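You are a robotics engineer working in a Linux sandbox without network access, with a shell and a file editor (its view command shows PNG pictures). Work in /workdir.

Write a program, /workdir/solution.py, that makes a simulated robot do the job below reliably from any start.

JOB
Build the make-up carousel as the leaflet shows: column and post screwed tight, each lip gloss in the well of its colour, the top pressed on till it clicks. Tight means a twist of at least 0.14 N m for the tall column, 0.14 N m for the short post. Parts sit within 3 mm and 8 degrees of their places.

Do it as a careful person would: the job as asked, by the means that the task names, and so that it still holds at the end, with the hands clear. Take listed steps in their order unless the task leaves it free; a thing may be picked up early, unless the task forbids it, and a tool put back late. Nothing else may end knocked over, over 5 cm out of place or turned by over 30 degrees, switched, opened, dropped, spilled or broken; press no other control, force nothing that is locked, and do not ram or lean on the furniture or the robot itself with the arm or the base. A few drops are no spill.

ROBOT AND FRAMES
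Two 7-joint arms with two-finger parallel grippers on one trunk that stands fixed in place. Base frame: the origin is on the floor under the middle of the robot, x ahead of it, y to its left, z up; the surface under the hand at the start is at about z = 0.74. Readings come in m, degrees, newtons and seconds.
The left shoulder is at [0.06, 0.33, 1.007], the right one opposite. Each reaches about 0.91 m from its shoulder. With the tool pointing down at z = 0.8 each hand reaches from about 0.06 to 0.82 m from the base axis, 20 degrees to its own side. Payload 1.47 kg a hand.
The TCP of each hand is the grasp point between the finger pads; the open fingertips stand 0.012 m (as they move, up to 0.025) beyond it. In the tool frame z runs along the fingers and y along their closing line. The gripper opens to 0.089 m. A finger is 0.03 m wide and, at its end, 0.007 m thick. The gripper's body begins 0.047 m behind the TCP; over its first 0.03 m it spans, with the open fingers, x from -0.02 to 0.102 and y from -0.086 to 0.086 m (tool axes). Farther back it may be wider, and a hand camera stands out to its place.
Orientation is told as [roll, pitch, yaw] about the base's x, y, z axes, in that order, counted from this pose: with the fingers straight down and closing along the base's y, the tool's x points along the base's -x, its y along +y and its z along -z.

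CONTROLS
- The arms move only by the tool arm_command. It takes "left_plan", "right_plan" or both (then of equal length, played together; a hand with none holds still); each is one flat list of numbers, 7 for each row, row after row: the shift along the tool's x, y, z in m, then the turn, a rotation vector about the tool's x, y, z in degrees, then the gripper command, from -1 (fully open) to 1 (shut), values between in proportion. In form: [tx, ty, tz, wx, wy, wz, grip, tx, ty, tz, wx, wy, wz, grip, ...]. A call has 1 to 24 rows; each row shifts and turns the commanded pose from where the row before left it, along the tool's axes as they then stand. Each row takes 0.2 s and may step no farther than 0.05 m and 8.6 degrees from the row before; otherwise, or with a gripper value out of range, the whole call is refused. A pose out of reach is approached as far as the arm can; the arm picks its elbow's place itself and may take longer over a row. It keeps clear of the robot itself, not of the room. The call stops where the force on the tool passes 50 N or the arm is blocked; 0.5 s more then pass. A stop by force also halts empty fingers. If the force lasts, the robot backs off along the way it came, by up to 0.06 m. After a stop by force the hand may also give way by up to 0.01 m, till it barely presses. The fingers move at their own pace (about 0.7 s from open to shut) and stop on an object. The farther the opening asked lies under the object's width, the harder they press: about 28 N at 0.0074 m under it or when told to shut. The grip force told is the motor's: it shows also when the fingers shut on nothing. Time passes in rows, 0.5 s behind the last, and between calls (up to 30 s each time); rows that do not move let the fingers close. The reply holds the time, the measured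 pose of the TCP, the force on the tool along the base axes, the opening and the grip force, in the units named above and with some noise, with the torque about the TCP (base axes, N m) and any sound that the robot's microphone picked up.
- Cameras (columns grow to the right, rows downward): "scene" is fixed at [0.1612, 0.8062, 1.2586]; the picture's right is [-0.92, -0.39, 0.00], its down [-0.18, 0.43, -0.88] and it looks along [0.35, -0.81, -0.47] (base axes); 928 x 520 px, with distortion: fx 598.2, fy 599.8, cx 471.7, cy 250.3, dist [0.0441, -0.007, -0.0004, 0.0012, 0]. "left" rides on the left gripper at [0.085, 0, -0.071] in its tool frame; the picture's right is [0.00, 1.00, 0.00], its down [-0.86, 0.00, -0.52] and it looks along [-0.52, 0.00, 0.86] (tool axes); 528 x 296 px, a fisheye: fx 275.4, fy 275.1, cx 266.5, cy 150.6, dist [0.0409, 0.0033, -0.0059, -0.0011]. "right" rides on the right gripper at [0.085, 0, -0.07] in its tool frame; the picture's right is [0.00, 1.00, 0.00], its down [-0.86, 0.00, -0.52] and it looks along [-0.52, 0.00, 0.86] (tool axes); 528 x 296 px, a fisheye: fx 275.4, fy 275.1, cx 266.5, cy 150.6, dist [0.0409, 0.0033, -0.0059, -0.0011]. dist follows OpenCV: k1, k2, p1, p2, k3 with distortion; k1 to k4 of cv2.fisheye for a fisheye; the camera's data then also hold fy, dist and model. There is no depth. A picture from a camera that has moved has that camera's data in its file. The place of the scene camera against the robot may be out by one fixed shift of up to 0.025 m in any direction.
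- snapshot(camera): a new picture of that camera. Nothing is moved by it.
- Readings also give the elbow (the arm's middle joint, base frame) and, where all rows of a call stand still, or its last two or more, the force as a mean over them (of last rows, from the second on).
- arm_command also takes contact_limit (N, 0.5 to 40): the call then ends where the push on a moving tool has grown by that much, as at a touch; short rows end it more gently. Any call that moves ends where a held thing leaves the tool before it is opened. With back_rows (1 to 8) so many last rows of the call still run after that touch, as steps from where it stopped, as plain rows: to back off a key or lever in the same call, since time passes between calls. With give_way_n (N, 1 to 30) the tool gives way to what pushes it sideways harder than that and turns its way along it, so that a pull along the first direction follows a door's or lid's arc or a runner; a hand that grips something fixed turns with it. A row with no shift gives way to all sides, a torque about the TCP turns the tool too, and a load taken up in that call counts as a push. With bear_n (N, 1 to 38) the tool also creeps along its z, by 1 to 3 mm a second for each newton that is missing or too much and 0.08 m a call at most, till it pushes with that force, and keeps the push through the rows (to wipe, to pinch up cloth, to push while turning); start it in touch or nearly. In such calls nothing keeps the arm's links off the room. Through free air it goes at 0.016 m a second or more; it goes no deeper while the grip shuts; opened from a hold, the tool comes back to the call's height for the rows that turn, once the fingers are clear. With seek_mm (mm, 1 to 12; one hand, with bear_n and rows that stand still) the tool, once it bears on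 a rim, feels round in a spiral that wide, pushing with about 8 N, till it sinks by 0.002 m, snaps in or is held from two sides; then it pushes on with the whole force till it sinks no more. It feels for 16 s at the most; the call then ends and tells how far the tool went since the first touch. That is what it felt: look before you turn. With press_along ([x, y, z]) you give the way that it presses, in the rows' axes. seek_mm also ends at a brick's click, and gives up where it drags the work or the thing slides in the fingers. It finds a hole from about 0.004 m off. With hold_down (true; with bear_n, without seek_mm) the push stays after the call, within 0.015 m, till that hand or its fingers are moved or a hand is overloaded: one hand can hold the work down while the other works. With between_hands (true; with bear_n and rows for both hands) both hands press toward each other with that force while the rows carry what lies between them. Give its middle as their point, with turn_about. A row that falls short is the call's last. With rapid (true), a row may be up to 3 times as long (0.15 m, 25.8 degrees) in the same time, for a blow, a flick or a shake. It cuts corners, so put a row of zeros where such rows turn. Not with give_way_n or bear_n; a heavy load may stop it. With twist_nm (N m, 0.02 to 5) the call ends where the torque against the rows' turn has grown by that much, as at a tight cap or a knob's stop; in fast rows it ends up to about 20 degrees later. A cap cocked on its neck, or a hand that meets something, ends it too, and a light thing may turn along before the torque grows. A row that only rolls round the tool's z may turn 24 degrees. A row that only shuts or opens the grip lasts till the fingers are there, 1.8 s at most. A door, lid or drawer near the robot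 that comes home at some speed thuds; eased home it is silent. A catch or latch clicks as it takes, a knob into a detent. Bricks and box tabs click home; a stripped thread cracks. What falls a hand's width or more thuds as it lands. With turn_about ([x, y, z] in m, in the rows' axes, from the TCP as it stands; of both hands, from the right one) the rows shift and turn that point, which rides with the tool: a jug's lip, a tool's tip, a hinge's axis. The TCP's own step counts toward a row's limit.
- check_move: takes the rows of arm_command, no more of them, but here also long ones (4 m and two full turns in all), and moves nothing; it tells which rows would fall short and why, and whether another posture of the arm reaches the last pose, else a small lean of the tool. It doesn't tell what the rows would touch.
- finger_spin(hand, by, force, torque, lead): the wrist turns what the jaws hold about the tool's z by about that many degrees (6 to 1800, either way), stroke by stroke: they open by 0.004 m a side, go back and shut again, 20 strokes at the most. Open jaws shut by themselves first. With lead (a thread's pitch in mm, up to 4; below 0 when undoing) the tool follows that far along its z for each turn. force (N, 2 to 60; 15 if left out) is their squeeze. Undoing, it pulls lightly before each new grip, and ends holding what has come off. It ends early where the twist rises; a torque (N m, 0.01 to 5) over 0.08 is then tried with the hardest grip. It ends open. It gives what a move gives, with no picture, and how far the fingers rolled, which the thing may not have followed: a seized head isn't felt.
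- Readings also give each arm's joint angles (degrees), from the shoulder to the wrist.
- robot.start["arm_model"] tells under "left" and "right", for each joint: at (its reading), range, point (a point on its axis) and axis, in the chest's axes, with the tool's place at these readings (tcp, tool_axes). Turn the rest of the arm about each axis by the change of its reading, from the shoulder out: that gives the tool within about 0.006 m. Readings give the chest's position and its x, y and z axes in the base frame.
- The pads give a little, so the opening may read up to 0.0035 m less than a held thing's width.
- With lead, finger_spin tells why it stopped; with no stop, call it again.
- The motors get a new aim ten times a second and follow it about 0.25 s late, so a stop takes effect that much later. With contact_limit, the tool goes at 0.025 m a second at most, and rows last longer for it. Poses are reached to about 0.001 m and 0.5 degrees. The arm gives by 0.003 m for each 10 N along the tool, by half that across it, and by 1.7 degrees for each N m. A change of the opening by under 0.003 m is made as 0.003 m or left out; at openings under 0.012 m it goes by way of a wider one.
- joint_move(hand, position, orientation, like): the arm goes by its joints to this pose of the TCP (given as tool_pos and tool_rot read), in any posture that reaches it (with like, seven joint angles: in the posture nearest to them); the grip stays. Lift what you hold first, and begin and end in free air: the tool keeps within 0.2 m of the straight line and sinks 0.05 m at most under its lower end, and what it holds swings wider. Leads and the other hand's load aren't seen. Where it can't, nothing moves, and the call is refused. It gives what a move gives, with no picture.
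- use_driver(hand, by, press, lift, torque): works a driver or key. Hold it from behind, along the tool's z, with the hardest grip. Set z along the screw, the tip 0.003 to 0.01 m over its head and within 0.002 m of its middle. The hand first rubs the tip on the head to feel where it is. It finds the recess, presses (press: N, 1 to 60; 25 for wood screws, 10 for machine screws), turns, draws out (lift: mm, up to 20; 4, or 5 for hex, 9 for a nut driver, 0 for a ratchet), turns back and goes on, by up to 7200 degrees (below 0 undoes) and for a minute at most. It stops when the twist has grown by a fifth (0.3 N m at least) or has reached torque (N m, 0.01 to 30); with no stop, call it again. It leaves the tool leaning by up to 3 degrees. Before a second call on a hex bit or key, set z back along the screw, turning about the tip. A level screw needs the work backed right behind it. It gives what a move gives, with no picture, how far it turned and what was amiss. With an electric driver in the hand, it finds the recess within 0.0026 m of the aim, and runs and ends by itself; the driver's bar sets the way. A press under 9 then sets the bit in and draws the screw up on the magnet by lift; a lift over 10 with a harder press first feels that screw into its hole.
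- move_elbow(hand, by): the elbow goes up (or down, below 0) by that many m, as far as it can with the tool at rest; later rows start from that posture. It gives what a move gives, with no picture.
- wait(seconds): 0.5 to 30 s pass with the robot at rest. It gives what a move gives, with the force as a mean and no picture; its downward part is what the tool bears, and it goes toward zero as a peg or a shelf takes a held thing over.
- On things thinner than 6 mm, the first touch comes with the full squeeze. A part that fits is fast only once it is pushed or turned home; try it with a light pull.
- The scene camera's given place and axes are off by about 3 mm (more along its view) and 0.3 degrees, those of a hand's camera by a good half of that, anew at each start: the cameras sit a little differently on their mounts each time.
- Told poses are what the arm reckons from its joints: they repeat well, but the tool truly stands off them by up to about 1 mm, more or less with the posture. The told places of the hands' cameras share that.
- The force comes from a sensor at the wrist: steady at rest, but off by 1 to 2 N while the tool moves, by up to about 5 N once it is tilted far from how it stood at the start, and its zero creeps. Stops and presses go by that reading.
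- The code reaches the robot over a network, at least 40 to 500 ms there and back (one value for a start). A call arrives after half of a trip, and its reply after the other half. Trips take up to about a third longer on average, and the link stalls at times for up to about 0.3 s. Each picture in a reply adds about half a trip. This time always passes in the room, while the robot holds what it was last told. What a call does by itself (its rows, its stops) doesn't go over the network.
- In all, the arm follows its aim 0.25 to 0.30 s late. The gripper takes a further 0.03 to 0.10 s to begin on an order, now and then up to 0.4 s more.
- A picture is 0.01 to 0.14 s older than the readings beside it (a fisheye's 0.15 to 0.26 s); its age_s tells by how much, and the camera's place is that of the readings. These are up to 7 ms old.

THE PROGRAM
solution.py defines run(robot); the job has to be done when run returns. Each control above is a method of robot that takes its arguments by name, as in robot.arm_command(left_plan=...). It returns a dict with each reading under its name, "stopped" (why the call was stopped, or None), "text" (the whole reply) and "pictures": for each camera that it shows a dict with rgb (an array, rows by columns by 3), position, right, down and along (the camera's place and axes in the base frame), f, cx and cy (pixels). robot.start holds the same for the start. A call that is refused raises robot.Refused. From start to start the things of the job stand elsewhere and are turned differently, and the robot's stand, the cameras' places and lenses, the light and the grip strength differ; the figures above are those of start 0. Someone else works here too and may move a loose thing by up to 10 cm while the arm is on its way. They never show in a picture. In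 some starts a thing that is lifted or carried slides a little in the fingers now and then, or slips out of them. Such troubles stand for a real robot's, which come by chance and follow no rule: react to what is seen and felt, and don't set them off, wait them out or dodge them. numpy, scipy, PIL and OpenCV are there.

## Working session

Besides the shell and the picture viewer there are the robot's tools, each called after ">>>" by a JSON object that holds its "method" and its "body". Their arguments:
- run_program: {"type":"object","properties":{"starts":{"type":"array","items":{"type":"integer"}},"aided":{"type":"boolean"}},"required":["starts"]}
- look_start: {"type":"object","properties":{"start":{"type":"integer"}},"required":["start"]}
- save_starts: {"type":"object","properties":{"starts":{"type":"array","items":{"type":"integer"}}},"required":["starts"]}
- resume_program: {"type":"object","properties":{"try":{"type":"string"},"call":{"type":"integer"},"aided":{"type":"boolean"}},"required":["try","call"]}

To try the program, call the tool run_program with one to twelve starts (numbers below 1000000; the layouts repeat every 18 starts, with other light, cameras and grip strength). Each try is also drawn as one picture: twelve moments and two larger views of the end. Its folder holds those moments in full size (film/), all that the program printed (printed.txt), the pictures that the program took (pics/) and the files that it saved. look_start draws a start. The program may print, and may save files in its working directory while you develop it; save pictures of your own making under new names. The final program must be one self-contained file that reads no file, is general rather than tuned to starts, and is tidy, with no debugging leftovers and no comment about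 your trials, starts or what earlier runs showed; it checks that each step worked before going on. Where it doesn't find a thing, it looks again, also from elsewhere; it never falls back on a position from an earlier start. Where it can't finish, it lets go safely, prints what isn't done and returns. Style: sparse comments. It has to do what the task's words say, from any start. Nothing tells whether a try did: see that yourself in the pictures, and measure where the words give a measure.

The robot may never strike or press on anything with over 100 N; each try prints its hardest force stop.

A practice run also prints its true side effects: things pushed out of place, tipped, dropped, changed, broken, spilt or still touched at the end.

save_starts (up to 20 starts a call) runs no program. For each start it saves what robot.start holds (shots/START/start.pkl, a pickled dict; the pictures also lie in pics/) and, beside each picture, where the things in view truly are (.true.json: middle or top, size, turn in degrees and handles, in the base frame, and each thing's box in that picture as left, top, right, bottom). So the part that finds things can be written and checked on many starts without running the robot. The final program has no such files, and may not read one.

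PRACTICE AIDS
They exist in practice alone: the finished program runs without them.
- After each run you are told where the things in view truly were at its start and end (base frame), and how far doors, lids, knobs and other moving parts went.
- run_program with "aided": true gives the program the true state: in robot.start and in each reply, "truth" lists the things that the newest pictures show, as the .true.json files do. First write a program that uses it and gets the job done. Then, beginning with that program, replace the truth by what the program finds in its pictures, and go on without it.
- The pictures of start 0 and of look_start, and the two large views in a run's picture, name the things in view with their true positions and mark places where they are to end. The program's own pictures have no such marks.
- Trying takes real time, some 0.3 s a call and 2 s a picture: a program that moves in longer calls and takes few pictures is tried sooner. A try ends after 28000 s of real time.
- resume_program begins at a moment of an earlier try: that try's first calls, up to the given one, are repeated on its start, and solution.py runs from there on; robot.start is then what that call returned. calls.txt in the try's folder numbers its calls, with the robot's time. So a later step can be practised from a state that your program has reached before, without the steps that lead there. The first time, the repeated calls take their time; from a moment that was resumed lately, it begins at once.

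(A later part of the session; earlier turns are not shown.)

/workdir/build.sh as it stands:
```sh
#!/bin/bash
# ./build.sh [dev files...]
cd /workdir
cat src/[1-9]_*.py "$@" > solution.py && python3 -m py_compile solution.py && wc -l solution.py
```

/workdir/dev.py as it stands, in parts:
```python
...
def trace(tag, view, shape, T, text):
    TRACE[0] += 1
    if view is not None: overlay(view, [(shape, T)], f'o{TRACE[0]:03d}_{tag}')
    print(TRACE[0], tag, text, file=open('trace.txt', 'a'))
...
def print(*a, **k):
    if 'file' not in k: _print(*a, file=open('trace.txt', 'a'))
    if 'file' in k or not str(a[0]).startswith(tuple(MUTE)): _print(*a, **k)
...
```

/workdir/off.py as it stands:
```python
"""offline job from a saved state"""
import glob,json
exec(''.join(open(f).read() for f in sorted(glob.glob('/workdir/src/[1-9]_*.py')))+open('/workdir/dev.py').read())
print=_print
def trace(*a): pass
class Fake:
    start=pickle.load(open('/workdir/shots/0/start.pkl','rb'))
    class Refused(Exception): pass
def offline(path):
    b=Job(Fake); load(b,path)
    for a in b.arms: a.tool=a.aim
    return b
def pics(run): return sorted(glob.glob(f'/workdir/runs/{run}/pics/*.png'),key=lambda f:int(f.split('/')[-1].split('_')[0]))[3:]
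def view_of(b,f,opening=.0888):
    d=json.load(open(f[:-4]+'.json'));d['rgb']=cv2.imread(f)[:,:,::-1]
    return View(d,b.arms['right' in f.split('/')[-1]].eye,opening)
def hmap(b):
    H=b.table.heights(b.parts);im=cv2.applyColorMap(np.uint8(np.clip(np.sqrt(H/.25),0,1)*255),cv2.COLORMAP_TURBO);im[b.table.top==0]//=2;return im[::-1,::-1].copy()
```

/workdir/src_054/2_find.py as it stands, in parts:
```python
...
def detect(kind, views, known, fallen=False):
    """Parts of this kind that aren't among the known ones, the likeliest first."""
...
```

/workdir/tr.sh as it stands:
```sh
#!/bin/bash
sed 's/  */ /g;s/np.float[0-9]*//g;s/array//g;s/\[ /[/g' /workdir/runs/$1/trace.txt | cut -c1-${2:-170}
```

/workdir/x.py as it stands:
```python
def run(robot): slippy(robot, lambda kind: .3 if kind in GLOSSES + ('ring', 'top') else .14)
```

```bash
cd /workdir && python3 - <<'E'
import glob,re,collections
R=collections.defaultdict(lambda:([],[]))
for f in sorted(glob.glob('runs/0[45][0-9]_start*/trace.txt')):
    if int(f[5:8])<49: continue
    best=0
    for l in open(f):
        if ' spot ' in l:
            s=[float(x) for x in re.findall(r'\((-?\d\.\d+), ',l)]; best=max([best]+s)
        if l.startswith('DROP found'):
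            m=re.match(r'DROP found (.*?) \[.*truth (.*?) \[(.*?)\]',l)
            if m and m[1] not in('post','column','top'):
                e=max(abs(float(x)) for x in m[3].split())
                R[m[1].split()[-1]][e>6].append(best)
            best=0
for k,(a,b) in R.items(): print(k,'true',sorted(a)[:9],len(a),'FALSE',sorted(b)[::-1][:26])
E
for s in 121 126; do echo == $s; ./tr.sh 054_start$s 150 | grep -v "^SAVED\|sight\|Trying\|spot" | tac | awk '{print} /^DROP [^f]/{exit}' | tac | head -8; done
```

```text
divider true [0.57, 0.75, 0.77, 0.78, 0.79, 0.8, 0.8, 0.8, 0.81] 51 FALSE [0.64, 0.62, 0.6]
deck true [0.39, 0.43, 0.8, 0.88] 4 FALSE [0.65]
pot true [0.8, 0.92, 0.95, 0.96, 0.98, 0.98] 6 FALSE [0.43]
gloss true [0.55, 0.57, 0.62, 0.65, 0.69, 0.7, 0.71, 0.71, 0.72] 18 FALSE []
ring true [0.93, 0.95, 0.99, 1.0] 4 FALSE [1.0, 0.66, 0.61, 0.59, 0.59, 0.59, 0.58, 0.58, 0.58, 0.57, 0.56, 0.56, 0.55, 0.55, 0.54, 0.53, 0.51, 0.51, 0.5, 0.5, 0.5, 0.49, 0.48, 0.47, 0.47, 0.44]
foot true [0.69, 0.75] 2 FALSE []
== 121
DROP divider [582.5 -17.5 885.5 11.3 6.2 -153.6] r 69
DROP found divider [558.8 -9. 777.5 91.3 -0.6 -59. ] truth divider [1. -0.6 1. ] tilt 90 vs 91
121 drag [540. -20.4 803.3 180. 0. 45. ] [559.4 26. 803. -179.9 0.1 44.9] [-0.8 -1.2 3.4] None
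DROP found divider [521.9 -32.1 778.3 87.7 -2.2 121.2] truth divider [-0.7 -0.2 -1.1] tilt 90 vs 88
125 drag [540.7 -20.8 806.5 180. 0. 45. ] [560.4 26.3 809.1 -179.8 0.1 45.1] [0.2 0. 0.7] None
DROP found divider [559.6 -9.4 779.4 -91.8 -2.2 121.1] truth divider [-0.7 -0.2 -0.7] tilt 90 vs 92
130 nogrip 0.0316
131 nopick False [-0.4 -0.3 0. -0.2 -0.1 -0.1]
== 126
DROP ring [498.1 -44.6 927.1 0.1 -0.3 11.9] r 50
179 unwind right [2. -6.3 -10. 102. -1.3 84.1 -53. ]
DROP found ring [816.9 137.6 775.6 7.4 -7.8 0.5] truth bearing ring [-295.3 -158.1 1. ] tilt 151 vs 11
DROP found ring [802.4 131.8 783.3 -3.3 4.6 -0.1] truth bearing ring [-281.8 -153.1 -6.8] tilt 151 vs 6
DROP found ring [801.1 132.2 785. -0.8 10.2 1.1] truth bearing ring [-280.9 -153.3 -8.4] tilt 151 vs 10
DROP found ring [806.5 130.7 778.1 -14.1 5. -0.5] truth bearing ring [-285.8 -152.8 -1.5] tilt 151 vs 15
190 unwind right [3.1 -6.4 -11.2 102.1 -1.4 84. -53. ]
DROP found ring [799.9 133. 792.4 1.7 10.7 1.3] truth bearing ring [-279.7 -153.9 -15.8] tilt 151 vs 11
```

```bash
cd /workdir && cat runs/04[35689]_start*/trace.txt runs/054_start12[2-57]/trace.txt | grep " sight ring" | awk '{print $4}' | sort -n | awk '{a[NR]=$1} END{for(i=1;i<=40;i++) printf a[i]" "; print "of",NR}'; cat runs/054_start12[06]/trace.txt | grep " sight ring" | awk '{print $4}' | sort -n | tr '\n' ' '; echo; cat > t16.py <<'E'
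import sys,os
os.environ['OMP_NUM_THREADS']='1';os.environ['OPENBLAS_NUM_THREADS']='1'
exec(open('off.py').read())
cv2.setNumThreads(1)
from multiprocessing import Pool
def one(run):
    b=offline(f'{run}/state_0.pkl')
    for a in b.arms: a.eye.mount=np.eye(4)
    P=pics(run)[:8]
    if len(P)<8: return ''
    views=[view_of(b,f) for f in P]
    s=detect('ring',views,[p for p in b.parts if p.kind!='ring'])
    return '%.2f/%.2f'%(s[1].score,s[2].score if len(s)>2 else 0)
with Pool(2) as P: print(*sorted(P.map(one,[r.split('/')[1] for r in glob.glob('runs/04[5689]_start*')+glob.glob('runs/054*')])))
E
timeout 550 python3 t16.py
```

```text
0.60 0.62 0.64 0.68 0.68 0.69 0.70 0.72 0.73 0.73 0.73 0.74 0.74 0.74 0.74 0.74 0.74 0.74 0.75 0.75 0.75 0.75 0.75 0.75 0.75 0.75 0.75 0.75 0.75 0.75 0.75 0.75 0.75 0.75 0.75 0.75 0.75 0.75 0.75 0.75 of 311
0.03 0.14 0.14 0.14 0.15 0.15 0.15 0.15 0.16 0.16 0.16 0.18 0.19 0.20 0.24 0.75 0.78 0.79 0.79 0.80 0.98 0.98 0.98 0.98 0.99 1.00 1.00 
0.44/0.26 0.46/0.20 0.48/0.16 0.49/0.21 0.49/0.23 0.52/0.17 0.54/0.16 0.54/0.24 0.55/0.21 0.56/0.16 0.57/0.20 0.57/0.25 0.58/0.16 0.58/0.22 0.59/0.19 0.59/0.20 0.59/0.22 0.59/0.22 0.60/0.17 0.60/0.18 0.60/0.27 0.60/0.30 0.61/0.13 0.61/0.20 0.61/0.22 0.64/0.23 0.64/0.29 0.65/0.16 0.69/0.19 0.69/0.24 0.69/0.24 0.72/0.20 0.73/0.20 0.78/0.23 0.81/0.22 0.84/0.40 0.86/0.25 0.89/0.17 0.92/0.14 0.98/0.27
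```

```bash
cd /workdir && wc -l src/*.py && cat final.sh full.sh && cat ed.py
```

```text
  421 src/1_see.py
  343 src/2_find.py
  159 src/3_arm.py
  232 src/4_bench.py
  270 src/5_handle.py
  244 src/6_job.py
 1669 total
#!/bin/bash
cd /workdir
cat src/[1-9]_*.py | grep -v '^ *\(trace\|save\|halt\)(' > solution.py && python3 -m py_compile solution.py && wc -l solution.py
#!/bin/bash
cat > /workdir/x.py <<EOT
def run(robot):
    b = Job(Spy(robot)); HALTS[0] = ${1:-1}
    try:
        b.prepare(); save(b, 0); b.build(); b.finish(); print('BUILT')
    except Halt: pass
    except Trouble as t: print('GAVE UP', t)
EOT
/workdir/build.sh dev.py x.py
def sub(f,a,b):
    f='/workdir/'+f;s=open(f).read();assert s.count(a)==1,(f,s.count(a),a);open(f,'w').write(s.replace(a,b))
def cut(f,a,b,new):
    f='/workdir/'+f;s=open(f).read();i=s.index(a);j=s.index(b,i+1) if b else len(s);open(f,'w').write(s[:i]+new+s[j:])
```

```bash
cd /workdir && cat src/5_handle.py
```

```text
# ---------------------------------------------------------------- picking up and setting down

# In mm: the width between the jaws, and how far from the base the fingertips take a standing and a lying part.
GRIPS = {"foot": (15, 24), "ring": (34, 1.2), "large deck": (28, 9), "small deck": (27.5, 18), "column": (24.5, 46, 40),
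         "post": (24.5, 7, 14), "divider": (3, 19, 29), "pot": (40, 22, 24), "top": (14, 17.5),
         **dict.fromkeys(GLOSSES, (18, 32, 28))}
# How far the TCP stands to the camera's side of a part, which keeps the wrist off the column.
OFFSETS = {"divider": 10, "pot": 4}
LEANS = (0, 8, -8, 16, -16, 24, -24, 32, -32, 40)
SIDE_LEANS = (-52, 38, 0, 16, -16, 32, -32, -45)
SLACK = 0.012
MARGINS = {0.0: np.inf, 0.0025: 6, 0.006: 1.5, 0.012: 0.5, 0.02: 0.2}


def grip_width(part, G):
    return ((55, 3, 44)[abs(G[:3, 1]).argmax()] if part.kind == "divider" else GRIPS[part.kind][0]) * MM


def top_grasps(part, most_lean):
    """Groups of tool poses in the frame of an upright part, each with a penalty."""
    for lean in (lean for lean in LEANS if abs(lean) <= most_lean):
        offset, tip = OFFSETS.get(part.kind, 0), GRIPS[part.kind][1]
        if part.kind == "ring":
            offset = -7 * np.sign(lean)
            tip += 8 * abs(np.sin(np.radians(lean)))
        elif part.kind == "post":
            tip += 8 * abs(np.sin(np.radians(lean)))
        T = tool_at(0, 0, 0, 0, lean)
        T = moved(T, *UP * tip * MM - apply(T, [-offset * MM, 0, fingertip(grip_width(part, T))]))
        yield abs(lean) / 8, [turn @ T for turn in turns(part)]


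def side_grasps(part, heights, bother):
    """The same for a fallen part, with the jaws closing level; those that can't stand it up cost extra."""
    axes = part.T[:3, :3].T
    if part.kind == "divider":
        raised = part.middle[2] > TABLE + 0.005
        across = [sign * axis for axis in axes[:2 + raised] for sign in (1, -1) if abs(axis[2]) < 0.35]
    elif abs(axes[2, 2]) > 0.98:
        across = np.c_[ring_of(1, 12), np.zeros(12)]
    else:
        across = [np.cross(UP, sign * axes[2]) for sign in (1, -1)]
    for y, lean, along in itertools.product(across, SIDE_LEANS, (0, 8, -8, 16, -16)):
        T = pose(roll=90 - between(UP, y), yaw=bearing(y) - 90) @ tool_at(0, 0, 0, 0, lean)
        width, point = grip_width(part, inv(part.T) @ T), apply(part.T, UP * (GRIPS[part.kind][-1] + along) * MM)
        T = moved(T, *point - 0.004 * UP - fingertip(width) * T[:3, 2])
        gap, least_bite = (-0.0006, 0.0017) if part.kind == "divider" else (0.0018, 0.0006)
        G = inv(part.T) @ moved(T, z=max(0, headroom(T, width, heights) + gap))
        x, aside, z = apply(inv(G), part.shape.edges[:, :3]).T
        bite = np.minimum(0.015 - abs(x), fingertip(width) - z)[abs(aside) > width / 2 - 0.0005].max(initial=0)
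        if bite > least_bite:
            amiss = min((amiss for amiss, _ in rests(part, G, width)), default=np.inf)
            yield bother * amiss + abs(lean) / 80 * (amiss > 0.5) + abs(along) / 12 + 300 * max(0, 0.004 - bite), [G]


def headroom(T, width, heights):
    """How far the hand would have to go up to open and shut freely."""
    return max(rise([T], hand_points(round(opening, 3), 0.006), heights)[0] for opening in (width, width + SLACK))


def rests(part, G, width):
    """The poses over the origin in which a hand with this grasp can let go, and how far each is from standing."""
    axis = UP if abs(G[2, 1]) < 0.9 else np.eye(3)[1]
    side = np.cross(G[:3, 1], axis) / norm(np.cross(G[:3, 1], axis))
    for up in (axis, side, -axis, -side):
        if -54 < bearing([-up @ G[:3, 2], -up @ G[:3, 0]]) < 42:
            T = np.eye(4)
            T[:3, :3] = np.cross(np.cross(axis, side), up), np.cross(axis, side), up
            T = moved(T, *-T[:2, 2] * part.shape.height / 2, TABLE - (part.shape.corners @ up).min())
            fall = max(0, headroom(T @ G, width, BARE) + 0.0003)
            yield 1 - up[2] + 150 * fall, moved(T, z=fall)


def turns(part):
    return [pose(yaw=yaw) for yaw in range(0, 360, part.shape.period if part.kind in GLOSSES + ("divider",) else 15)]


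class Handler(Bench):
    def costs(self, arm, poses, part, width, spare=0.0):
        """How awkward it is for the hand to stand round the part in each pose."""
        stretch, roll, bend = np.array([arm.wrist(moved(T, z=0.05)) for T in poses]).T
        cost = np.where((stretch > STRETCH - spare) | (bend < 28), np.inf, 20 * np.maximum(0, abs(stretch - 0.45) - 0.15))
        free_roll = 150 - 0.5 * np.array([between(-UP, T[:3, 2]) for T in poses])
        cost += 0.06 * (np.maximum(0, abs(roll - 180) - free_roll) + np.maximum(0, 45 - bend))
        cost += 0.0005 * abs(arm.side * roll - arm.spin(arm.aim))
        for margin, weight in MARGINS.items():
            points = hand_points(round(width + SLACK, 3), max(0.006, margin))
            left = np.flatnonzero(np.isfinite(cost))
            if len(left):
                cost[left] += np.where(rise([poses[i] for i in left], points, self.heights(margin, part)) > 0, weight, 0)
        return cost

    def plan(self, part, groups, places=()):
        """The cost, the arm and the grasp that best serve to take the part, and to bring it to one of the places."""
        best = (np.inf, None, None)
        for (penalty, grasps), arm in itertools.product(groups, self.arms):
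            cost = penalty + 0.3 * (arm is not self.active) + 3 * (not places) * norm((part.middle - arm.shoulder)[:2])
            if cost < best[0]:
                width = grip_width(part, grasps[0])
                poses = [part.T @ G for G in grasps]
                repeats = [sum(apart(T, tried) < 0.012 for tried in part.tried) for T in poses]
                picks = self.costs(arm, poses, part, width) + 1.5 * np.array(repeats)
                cost += picks.min()
                if places and cost < best[0]:
                    cost += self.costs(arm, [T @ G for T in places for G in grasps], part, width, 0.008).min()
                if cost < best[0]:
                    best = cost, arm, grasps[picks.argmin()]
        return best

    def pick(self, part, plan):
        """Looks at the part closely, grips it and lifts it clear."""
        _, arm, G = plan
        if arm is None:
            raise Trouble(f"no way to take the {part}")
        before, width, T = part.corners, grip_width(part, G), part.T @ G
        above = moved(T, z=max(TABLE + 0.085, before[:, 2].max() + 0.04) - T[2, 3])
        looks, overhead = [*arm.rolled(above)[::-1], above], tool_at(*part.middle[:2], above[2, 3], arm.spin(above))
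        if part.kind == "divider" and part.upright:
            looks = [above @ pose(y=side) for side in (0.022, -0.022)]
        elif part.kind == "divider" and arm.wrist(overhead)[0] < STRETCH:
            looks = [overhead, above]
        part.tried.append(T)
        self.sight(part, *[self.look_from(arm, look) for look in looks])
        if norm(part.corners - before).max() > 0.01 or between(T[:3, 0], (part.T @ G)[:3, 0]) > 20:
            raise Trouble(f"the {part} has moved")
        T = part.T @ G
        up = UP - T[2, 1] * T[:3, 1]
        above = moved(T, *up / up[2] * (arm.aim - T)[2, 3])
        arm.grip = jaws(width + SLACK)
        arm.line(above, rest=2)
        if arm.line(moved(T, *(arm.aim - arm.tool)[:2, 3]), 0.005, contact_limit=5) or (arm.tool - T)[2, 3] < 0.0025:
            arm.set_opening(width - SLACK if width > 0.042 else 0)
            if max(0.0015, width - 0.0045) < arm.opening < width + 0.002:
                miss = difference(np.eye(4), inv(arm.tool) @ T) * [1, 0, 1, 0, 1, 0]
                squared = pose(yaw=wrap(bearing(G[:, 1]), 90) * (part.kind in GLOSSES))
                arm.held, arm.width, arm.hold, part.on = part, arm.opening, twist(miss) @ inv(G) @ squared, None
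                trace("took", None, None, None, f"{arm.name} {arm.opening:.4f} {arm.force} {vec(arm.tool)}")
                part.tried.clear()
                self.draw_out(arm, part)
                arm.line(moved(arm.aim, *0.02 * up), 0.005)
                arm.line(moved(arm.aim, z=max(0, above[2, 3] - arm.aim[2, 3])))
                return arm
            trace("nogrip", None, None, None, f"{arm.opening:.4f}")
            arm.set_opening(width + SLACK)
        trace("nopick", None, None, None, f"{bool(arm.stopped)} {dif(T, arm.tool)}")
        arm.line(above)
        raise self.doubt(part)

    def draw_out(self, arm, part):
        """Brings a gripped part out from under the large deck, which it would catch on the way up."""
        deck = self.one("large deck")
        if part.middle[2] < deck.T[2, 3]:
            out = pose(yaw=bearing(part.middle - deck.middle))[:3, 0]
            under = deck.shape.radius + 0.006 - ((part.corners - deck.middle) @ out).min()
            if under > 0:
                arm.line(moved(arm.aim, *under * out + 0.003 * UP), 0.003)

    def check_hold(self, arm):
        """Takes a picture and checks that the part hasn't slid in the fingers; for a divider that is allowed for."""
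        view = arm.look()
        part, T = arm.held, arm.tool @ arm.hold
        bare = view.without([other for other in self.parts if other is not part], apply(T, part.shape.corners)[:, 2].min())
        fits = [fit(part.shape, moved(T, z=-slide), [bare], (0.2, 0.2, 5, 0.2, 0.2, 1), reaches=(5, 3, 2, 1.5))
                for slide in np.arange(0, 0.025, 0.005)]
        seen, share = max(fits, key=lambda one: one[1] - 5 * abs(one[0] - T)[2, 3])
        trace("gauge", bare, part.shape, seen, f"{part} {share:.2f} {dif(seen, T)[2]:.1f} {true_hold(arm)} {arm.opening:.4f}")
        if share > 0.25 and (T - seen)[2, 3] > 0.0025:
            trace("SLID", None, None, None, "")
            part.slides += 1
            if part.kind == "divider":
                arm.hold = inv(arm.tool) @ moved(T, z=(seen - T)[2, 3])
            elif part.slides < 3:
                raise Trouble(f"the {part} has slid in the fingers")
        self.update(part, arm.tool @ arm.hold)
        return view

    def release(self, arm, T):
        part, arm.held = arm.held, None
        self.update(part, T)
        arm.set_opening(arm.width + SLACK)
        room_to_open = rise([arm.aim], arm.outline(), self.heights(0.0025))[0]
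        arm.line(moved(arm.aim, z=max(room_to_open, part.corners[:, 2].max() + 0.04 - arm.aim[2, 3])), 0.01)

    def best_place(self, arm, poses, penalties=0):
        """Which of the held part's poses suits the hand best."""
        cost = self.costs(arm, [T @ inv(arm.hold) for T in poses], arm.held, arm.width) + penalties
        if not np.isfinite(cost.min()):
            raise Trouble(f"no room for the hand with the {arm.held}")
        return poses[cost.argmin()]

    def set_down(self, arm, T):
        goal = T @ inv(arm.hold)
        self.travel(arm, moved(goal, z=0.03))
        arm.touch_down(goal[2, 3])
        trace("down", None, None, None, f"{bool(arm.stopped)} {dif(goal, arm.tool)} {arm.force} {vec(T)}")
        self.release(arm, moved(T, z=TABLE - apply(T, arm.held.shape.corners)[:, 2].min()))

    def free_spots(self, arm, part, count=8):
        """Places within easy reach where the part stands clear of all else, each with a penalty."""
        taken = (self.heights(0.0025, part) > 0) | (self.table.top == 0)
        if self.site is not None and part.kind != "foot":
            taken |= norm(GRID - self.site) < 0.12
        room = distances(taken) - (part.shape.radius if part.upright else part.shape.height / 2)
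        cost = 40 * np.maximum(0, 0.045 - room) + 2 * norm(GRID - part.middle[:2])
        for other in self.arms:
            reach = norm(GRID - other.shoulder[:2])
            cost += 20 * np.maximum(0, abs(reach - 0.5) - 0.12) if other is arm else 5 * part.upright * np.maximum(0, reach - 0.68)
        return [(xy, cost[cells(xy)]) for xy in peaks(np.where(room > 0.01, -cost, -np.inf), 0.05, -np.inf, count)]

    def put_away(self, arm, goals=()):
        """Sets the held part on a free spot: standing, or else lying so that it is easy to stand up or take to a goal."""
        part, poses, penalties = arm.held, [], []
        spots = list(itertools.product(self.free_spots(arm, part), range(0, 360, 30)))
        for amiss, rest in rests(part, inv(arm.hold), arm.width):
            places = [pose(*xy, yaw=yaw) @ rest for (xy, _), yaw in spots]
            later = [np.full(len(places), 10 * amiss + 8 * (part.kind == "divider"))]
            regrips = side_grasps(Part(part.kind, rest), BARE, 0 if goals else 8) if abs(rest[2, 2]) < 0.5 else ()
            for (penalty, (G,)), other in itertools.product(regrips, self.arms if goals else [arm]):
                cost = lambda poses: self.costs(other, [T @ G for T in poses], part, grip_width(part, G), 0.008)
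                if penalty < 1.2 and (onward := cost(goals).min() if goals else 0) < 6:
                    later.append(3 * amiss + onward + cost(places))
            poses += places
            penalties += list(np.min(later, 0) + [penalty for (_, penalty), _ in spots])
        self.set_down(arm, self.best_place(arm, poses, np.array(penalties)))

    def shift(self, part, bother=2.5, goals=()):
        """Moves a part to a free spot."""
        groups = list(top_grasps(part, 40)) if part.upright else []
        if part.T[2, 2] < 0.98:
            groups += side_grasps(part, self.heights(0.0, part), bother)
        plan = self.plan(part, groups)
        if plan[1] is None:
            self.drag(part)
            raise self.doubt(part)
        self.put_away(self.pick(part, plan), goals)

    def drag(self, part):
        """Draws a part out of a tight spot with shut fingers."""
        arm, start = self.nearest_arm(part.middle), part.middle[:2]
        room = distances((self.heights(0.0025, part) > 0) | (self.table.top == 0))
        ways = sorted(ring_of(0.05, 16), key=lambda way: -sum(room[cells(start + k * way)] for k in (0.5, 1, 1.5)))
        way = ways[len(part.tried) % 7]
        poses = [tool_at(*start, part.corners[:, 2].max() + fingertip(0), yaw) for yaw in range(0, 360, 15)]
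        lifts = rise(poses, hand_points(0.0, 0.006), self.heights(0.006, part))
        T = poses[np.argmin(np.maximum(lifts, 0) + [1e-5 * abs(arm.wrist(T)[1] - 180) for T in poses])]
        if arm.wrist(T)[0] > STRETCH:
            return
        part.tried.append(T)
        arm.grip = 1.0
        self.travel(arm, moved(T, z=max(0.06, lifts.min() + 0.01)))
        arm.touch_down(T[2, 3])
        arm.play([moved(arm.aim, *way * max(0, k) / 16) for k in range(-5, 17)], bear_n=3.5)
        trace("drag", None, None, None, f"{vec(T)} {vec(arm.tool)} {arm.force} {arm.stopped}")
        arm.line(moved(arm.aim, z=0.06))
        self.update(part, moved(part.T, *way))

    def fetch(self, part, places, most_lean):
        """Picks the part up in a way that suits one of the places, and first moves it if that takes it."""
        # A fallen divider is too thin to be stood up; it goes to its slot held by its edges.
        goals = [T @ turn for T in places for turn in turns(part) if part.kind == "divider"]
        for bother, limit in ((0 if goals else 2.5, 6), (8, 12), (8, 12), (None, np.inf)):
            if part.upright:
                plan = self.plan(part, top_grasps(part, most_lean), places)
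            else:
                plan = self.plan(part, side_grasps(part, self.heights(0.0, part), 0) if goals else (), goals)
            if plan[0] <= limit:
                return self.pick(part, plan)
            self.shift(part, bother, goals)
```

```bash
cd /workdir && cat src/4_bench.py
```

```text
# ---------------------------------------------------------------- looking and moving about

COUNTS = {"large deck": 1, "foot": 1, "small deck": 1, "column": 1, "top": 1, "pot": 4,
          **dict.fromkeys(GLOSSES, 1), "post": 1, "ring": 2, "divider": 4}
LOOKOUTS = {"left": ((.40, .08, 0), (.60, .04, -10), (.62, .34, 12), (.40, .36, 25)),
            "right": ((.40, -.42, -35), (.62, -.42, -22), (.62, -.16, 0), (.40, -.14, 0))}
STRETCH = 0.632


class Bench:
    def __init__(self, robot):
        self.robot, self.arms = robot, [Arm(robot, "left"), Arm(robot, "right")]
        self.parts, self.doubted, self.maps = [], [], {}
        self.table = self.active = self.site = None

    def every(self, *kinds):
        return [part for part in self.parts if part.kind in kinds]

    def one(self, kind):
        return self.every(kind)[0]

    def heights(self, margin, *without):
        if self.table is None:
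            return BARE
        parts = [part for part in self.parts if part not in without + tuple(arm.held for arm in self.arms)]
        state = b"".join(part.T.tobytes() for part in parts)
        if self.maps.get(margin, [None])[0] != state:
            self.maps[margin] = state, cv2.dilate(self.table.heights(parts), disc(margin))
        return self.maps[margin][1]

    def update(self, part, T):
        """Gives a part a new pose and takes along what stands on it."""
        for other in self.parts:
            if other.on is part:
                self.update(other, T @ inv(part.T) @ other.T)
        part.T = T

    def route(self, arm, goal):
        """A way to the goal that keeps the hand and its load just clear of all things."""
        start, s = arm.aim, np.linspace(0, 1, 121)[:, None]
        ends = [np.r_[T[:3, 3], arm.spin(T), tilt_of(T)] for T in (start, goal)]
        way = ends[0] * (1 - s) + ends[1] * s
        make = lambda row: changed(tool_at(*row[:4]), np.r_[0, 0, 0, row[4:]])
        heights = np.maximum(self.heights(0.015) + 0.02 * bool(arm.held), 0.055 * (norm((goal - start)[:2, 3]) > 0.08))
        floor = way[:, 2] + rise([make(row) for row in way], arm.outline(), heights) + 0.015
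        effort = lambda d: np.maximum(norm(d[..., :3] * [1, 1, 1.5]) / 0.032, (abs(d[..., 3]) + np.degrees(norm(d[..., 4:]))) / 8)
        if arm.held:
            floor[[0, -1]] = np.maximum(floor, way[:, 2])[[0, -1]]
            way[:, 2] = way[:, 2].min()
        way[:, 2] = np.maximum(way[:, 2], (floor - 0.025 * effort(ends[1] - ends[0]) * abs(s - s.T)).max(1))
        way = np.vstack([ends[0], way, ends[1]])
        spent = np.r_[0, np.cumsum(effort(np.diff(way, axis=0)) + 1e-9)]
        calls = int(spent[-1] / 19) + 1
        count = int(spent[-1] / calls) + 3
        pace = np.cumsum(np.tile(np.minimum(1, np.minimum(np.arange(count), np.arange(count)[::-1]) / 2 + 0.5), calls))
        way = np.array([np.interp(pace / pace[-1] * spent[-1], spent, column) for column in way.T]).T
        return [[make(row) for row in leg] for leg in np.split(way, calls)]

    def travel(self, arm, goal):
        for other in self.arms:
            if other is not arm and norm((other.aim - self.parking(other))[:3, 3]) > 0.01:
                self.drive(other, self.parking(other))
        self.active = arm
        if not arm.held and abs(arm.joints[2]) > 65 and norm((goal - arm.aim)[:3, 3]) > 0.08:
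            self.unwind(arm)
        self.drive(arm, goal)

    def unwind(self, arm):
        """Gets the arm out of a posture in which its shoulder would run into a stop."""
        high = tool_at(0.5, 0.4 * arm.side, 1.1, 135 * arm.side)
        if not all(arm.play(leg) for leg in self.route(arm, high)):
            arm.line(moved(arm.aim, z=max(0, high[2, 3] - arm.aim[2, 3])))
        arm.swing(high)
        trace("unwind", None, None, None, f"{arm.name} {arm.joints}")

    @staticmethod
    def parking(arm):
        return tool_at(0.42, 0.66 * arm.side, 1.05, 110 * arm.side)

    def drive(self, arm, goal):
        for _ in range(3):
            legs = self.route(arm, goal)
            if all(arm.play(leg, rest=2 * (leg is legs[-1])) for leg in legs):
                if norm(difference(arm.tool, goal) * [1, 1, .5, .08, .08, .08]) < 0.0018:
                    return
                arm.aim = arm.tool
                if norm(difference(arm.tool, goal)) < 0.02 and arm.line(goal, rest=2):
                    return
            else:
                trace("blocked", None, None, None, f"{arm.stopped} {vec(arm.tool)} {vec(goal)}")
                way = sum(legs, [])
                back = way[nearest(way, arm.tool)::-1][:10]
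                if arm.line(back[0]):
                    arm.play(back)
                self.unwind(arm)
        raise Trouble(f"the {arm.name} arm didn't get there")

    def hover(self, arm, T):
        """Goes to a pose, or as near over it as there is room."""
        self.travel(arm, moved(T, z=max(0, rise([T], arm.outline(), self.heights(0.015))[0] + 0.02)))

    def look_from(self, arm, T):
        arm.grip = -1.0
        self.hover(arm, T)
        return arm.look()

    def overview(self, shift=0.0):
        views = []
        for arm in self.arms:
            for x, y, yaw in LOOKOUTS[arm.name]:
                views.append(self.look_from(arm, tool_at(x - shift, y + shift * arm.side, 0.98, yaw + 800 * shift * arm.side)))
            if arm.eye.table_colour is None:
                arm.eye.table_colour = np.median(np.vstack([view.table_pixels() for view in views[-4:]]), 0)
        return views

    def nearest_arm(self, point):
        return min(self.arms, key=lambda arm: norm(point[:2] - arm.shoulder[:2]))

    def look_around(self, point):
        arm = self.nearest_arm(point)
        out = (point - arm.shoulder)[:2]
        x, y = arm.shoulder[:2] + out * np.clip(norm(out), 0.35, 0.62) / norm(out)
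        for turn in (60, 180, 300):
            yield self.look_from(arm, tool_at(x, y, TABLE + 0.17, bearing(out) + arm.side * turn))

    def spot(self, part, views):
        """The best match for a part in these views, wherever and however it rests."""
        others = [other for other in self.parts if other is not part and other not in self.doubted]
        if part.on:
            found = [examine(part.kind, moved(part.T, *xy - part.T[:2, 3]), (0,), views)
                     for xy in candidates(part.kind, views, part.T[2, 3] - TABLE)]
        else:
            found = detect(part.kind, [view.without(others) for view in views], others, fallen=True)[:1]
            if not (found and found[0].score > 0.7):
                found += detect_askew(part.kind, views, others, self.table, self.heights(0.012, part))
        trace("spot", None, None, None, f"{part} {[(round(float(p.score), 2), vec(p.T)) for p in found[:3]]}")
        return [seen for seen in found if seen.sure and any(norm(seen.middle - arm.shoulder) < 0.91 for arm in self.arms)]

    def adopt(self, part, found):
        """Takes over the best of the matches; a mounted part moves with all that is under it."""
        seen, bottom = max(found, key=lambda seen: seen.score), part
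        while bottom.on:
            bottom = bottom.on
        self.update(bottom, moved(bottom.T, *(seen.T - part.T)[:3, 3]))
        self.update(part, seen.T)
        part.shape, part.wells = seen.shape, seen.wells

    def review(self, point, views):
        """Brings the poses of the parts round a point up to date."""
        for part in self.parts:
            loose = not part.on and not any(other.on is part for other in self.parts)
            if (loose or part.kind in DECKS) and part not in self.doubted and norm((part.middle - point)[:2]) < 0.13:
                seen = self.measure(part, *views)
                if seen or loose:
                    self.adopt(part, [seen] if seen else self.spot(part, views) or [part])

    def search(self, part):
        """Looks for a part round its last place, then all over the table."""
        views = list(self.look_around(part.middle))
        self.review(part.middle, views)
        found = self.spot(part, views)
        for shift in (0.0, 0.05):
            if not any(seen.score > SURE[part.kind] + 0.15 - 3 * shift for seen in found):
                afar = self.spot(part, self.overview(shift))
                if afar:
                    found += self.spot(part, list(self.look_around(max(afar, key=lambda seen: seen.score).middle)))
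        if not found:
            raise Trouble(f"the {part} is nowhere to be seen")
        self.adopt(part, found)

    def doubt(self, part):
        self.doubted.append(part)
        return Trouble(f"the {part} isn't where it should be")

    def survey(self):
        for arm in self.arms:
            arm.line(moved(arm.aim, z=max(0, 1.05 - arm.aim[2, 3])))
            arm.swing(self.parking(arm))
        views = []
        for shift in (0.0, 0.05):
            views += self.overview(shift)
            found, missing = [], []
            for kind, count in COUNTS.items():
                seen = rack_guess(views) if kind == "divider" else detect(kind, views, found)
                seen = [part for part in seen[:count] if part.sure]
                found += seen
                missing += [kind] * (count - len(seen))
            if not missing:
                break
        self.parts, self.table = found, Table(views, found)
        return missing

    def unhidden(self, view, part):
        """The view without whatever may hide the part."""
        return view.without([other for other in self.parts if other is not part and other is not part.on], part.middle[2])

    def measure(self, part, *views):
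        """The part as the views show it, if it stands about where it should."""
        views = [self.unhidden(view, part) for view in views]
        yaws = (0,) if part.upright else range(-12, 13, 4)
        if part.kind in GLOSSES and part.upright and not part.on:
            yaws = range(-42, 45, 6)
        seen = max((examine(part.kind, part.T, yaws, views, span, part.wells) for span in (0.003, 0.012)),
                   key=lambda seen: seen.score)
        over = seen.T @ pose(z=part.shape.height, roll=180)
        if part.kind == "pot" and mouth(over, views) > mouth(seen.T, views) + 1:
            seen.T = over
        trace("sight", views[0], seen.shape, seen.T, f"{part} {seen.score:.2f} {dif(part.T, seen.T)}")
        return seen if seen.score > 0.8 * SURE[part.kind] else None

    def sight(self, part, *views):
        seen = self.measure(part, *views)
        if not seen:
            raise self.doubt(part)
        self.adopt(part, [seen])

    def calibrate(self, arm, deck):
        """Finds the camera's true place on the hand by turning it over a deck."""
        poses = [tool_at(*deck.T[:2, 3], TABLE + 0.085, bearing(deck.middle - arm.shoulder) + arm.side * turn)
                 for turn in (50, 170, 290)]
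        views = [self.unhidden(self.look_from(arm, T), deck) for T in poses]
        seen = [examine(deck.kind, deck.T, (0,), [view], wells=deck.wells) for view in views]
        if any(not part.sure or norm(part.middle - seen[0].middle) > 0.012 for part in seen):
            raise self.doubt(deck)
        middle = np.mean([part.middle for part in seen], 0)
        error = np.mean([(part.middle - middle) @ view.camera[:3, :3] for view, part in zip(views, seen)], 0)
        arm.eye.mount = arm.eye.mount @ pose(*-error)
        deck.T, _ = fit(deck.shape, moved(seen[-1].T, *middle - seen[-1].middle), views, (3, 3, .3, .15, .15, 3),
                        reaches=(5, 3, 2, 1.5, 1.5), eye=arm.eye)
        trace("cal", views[0], deck.shape, deck.T, f"{arm.name} {vec(arm.eye.mount)}")
```

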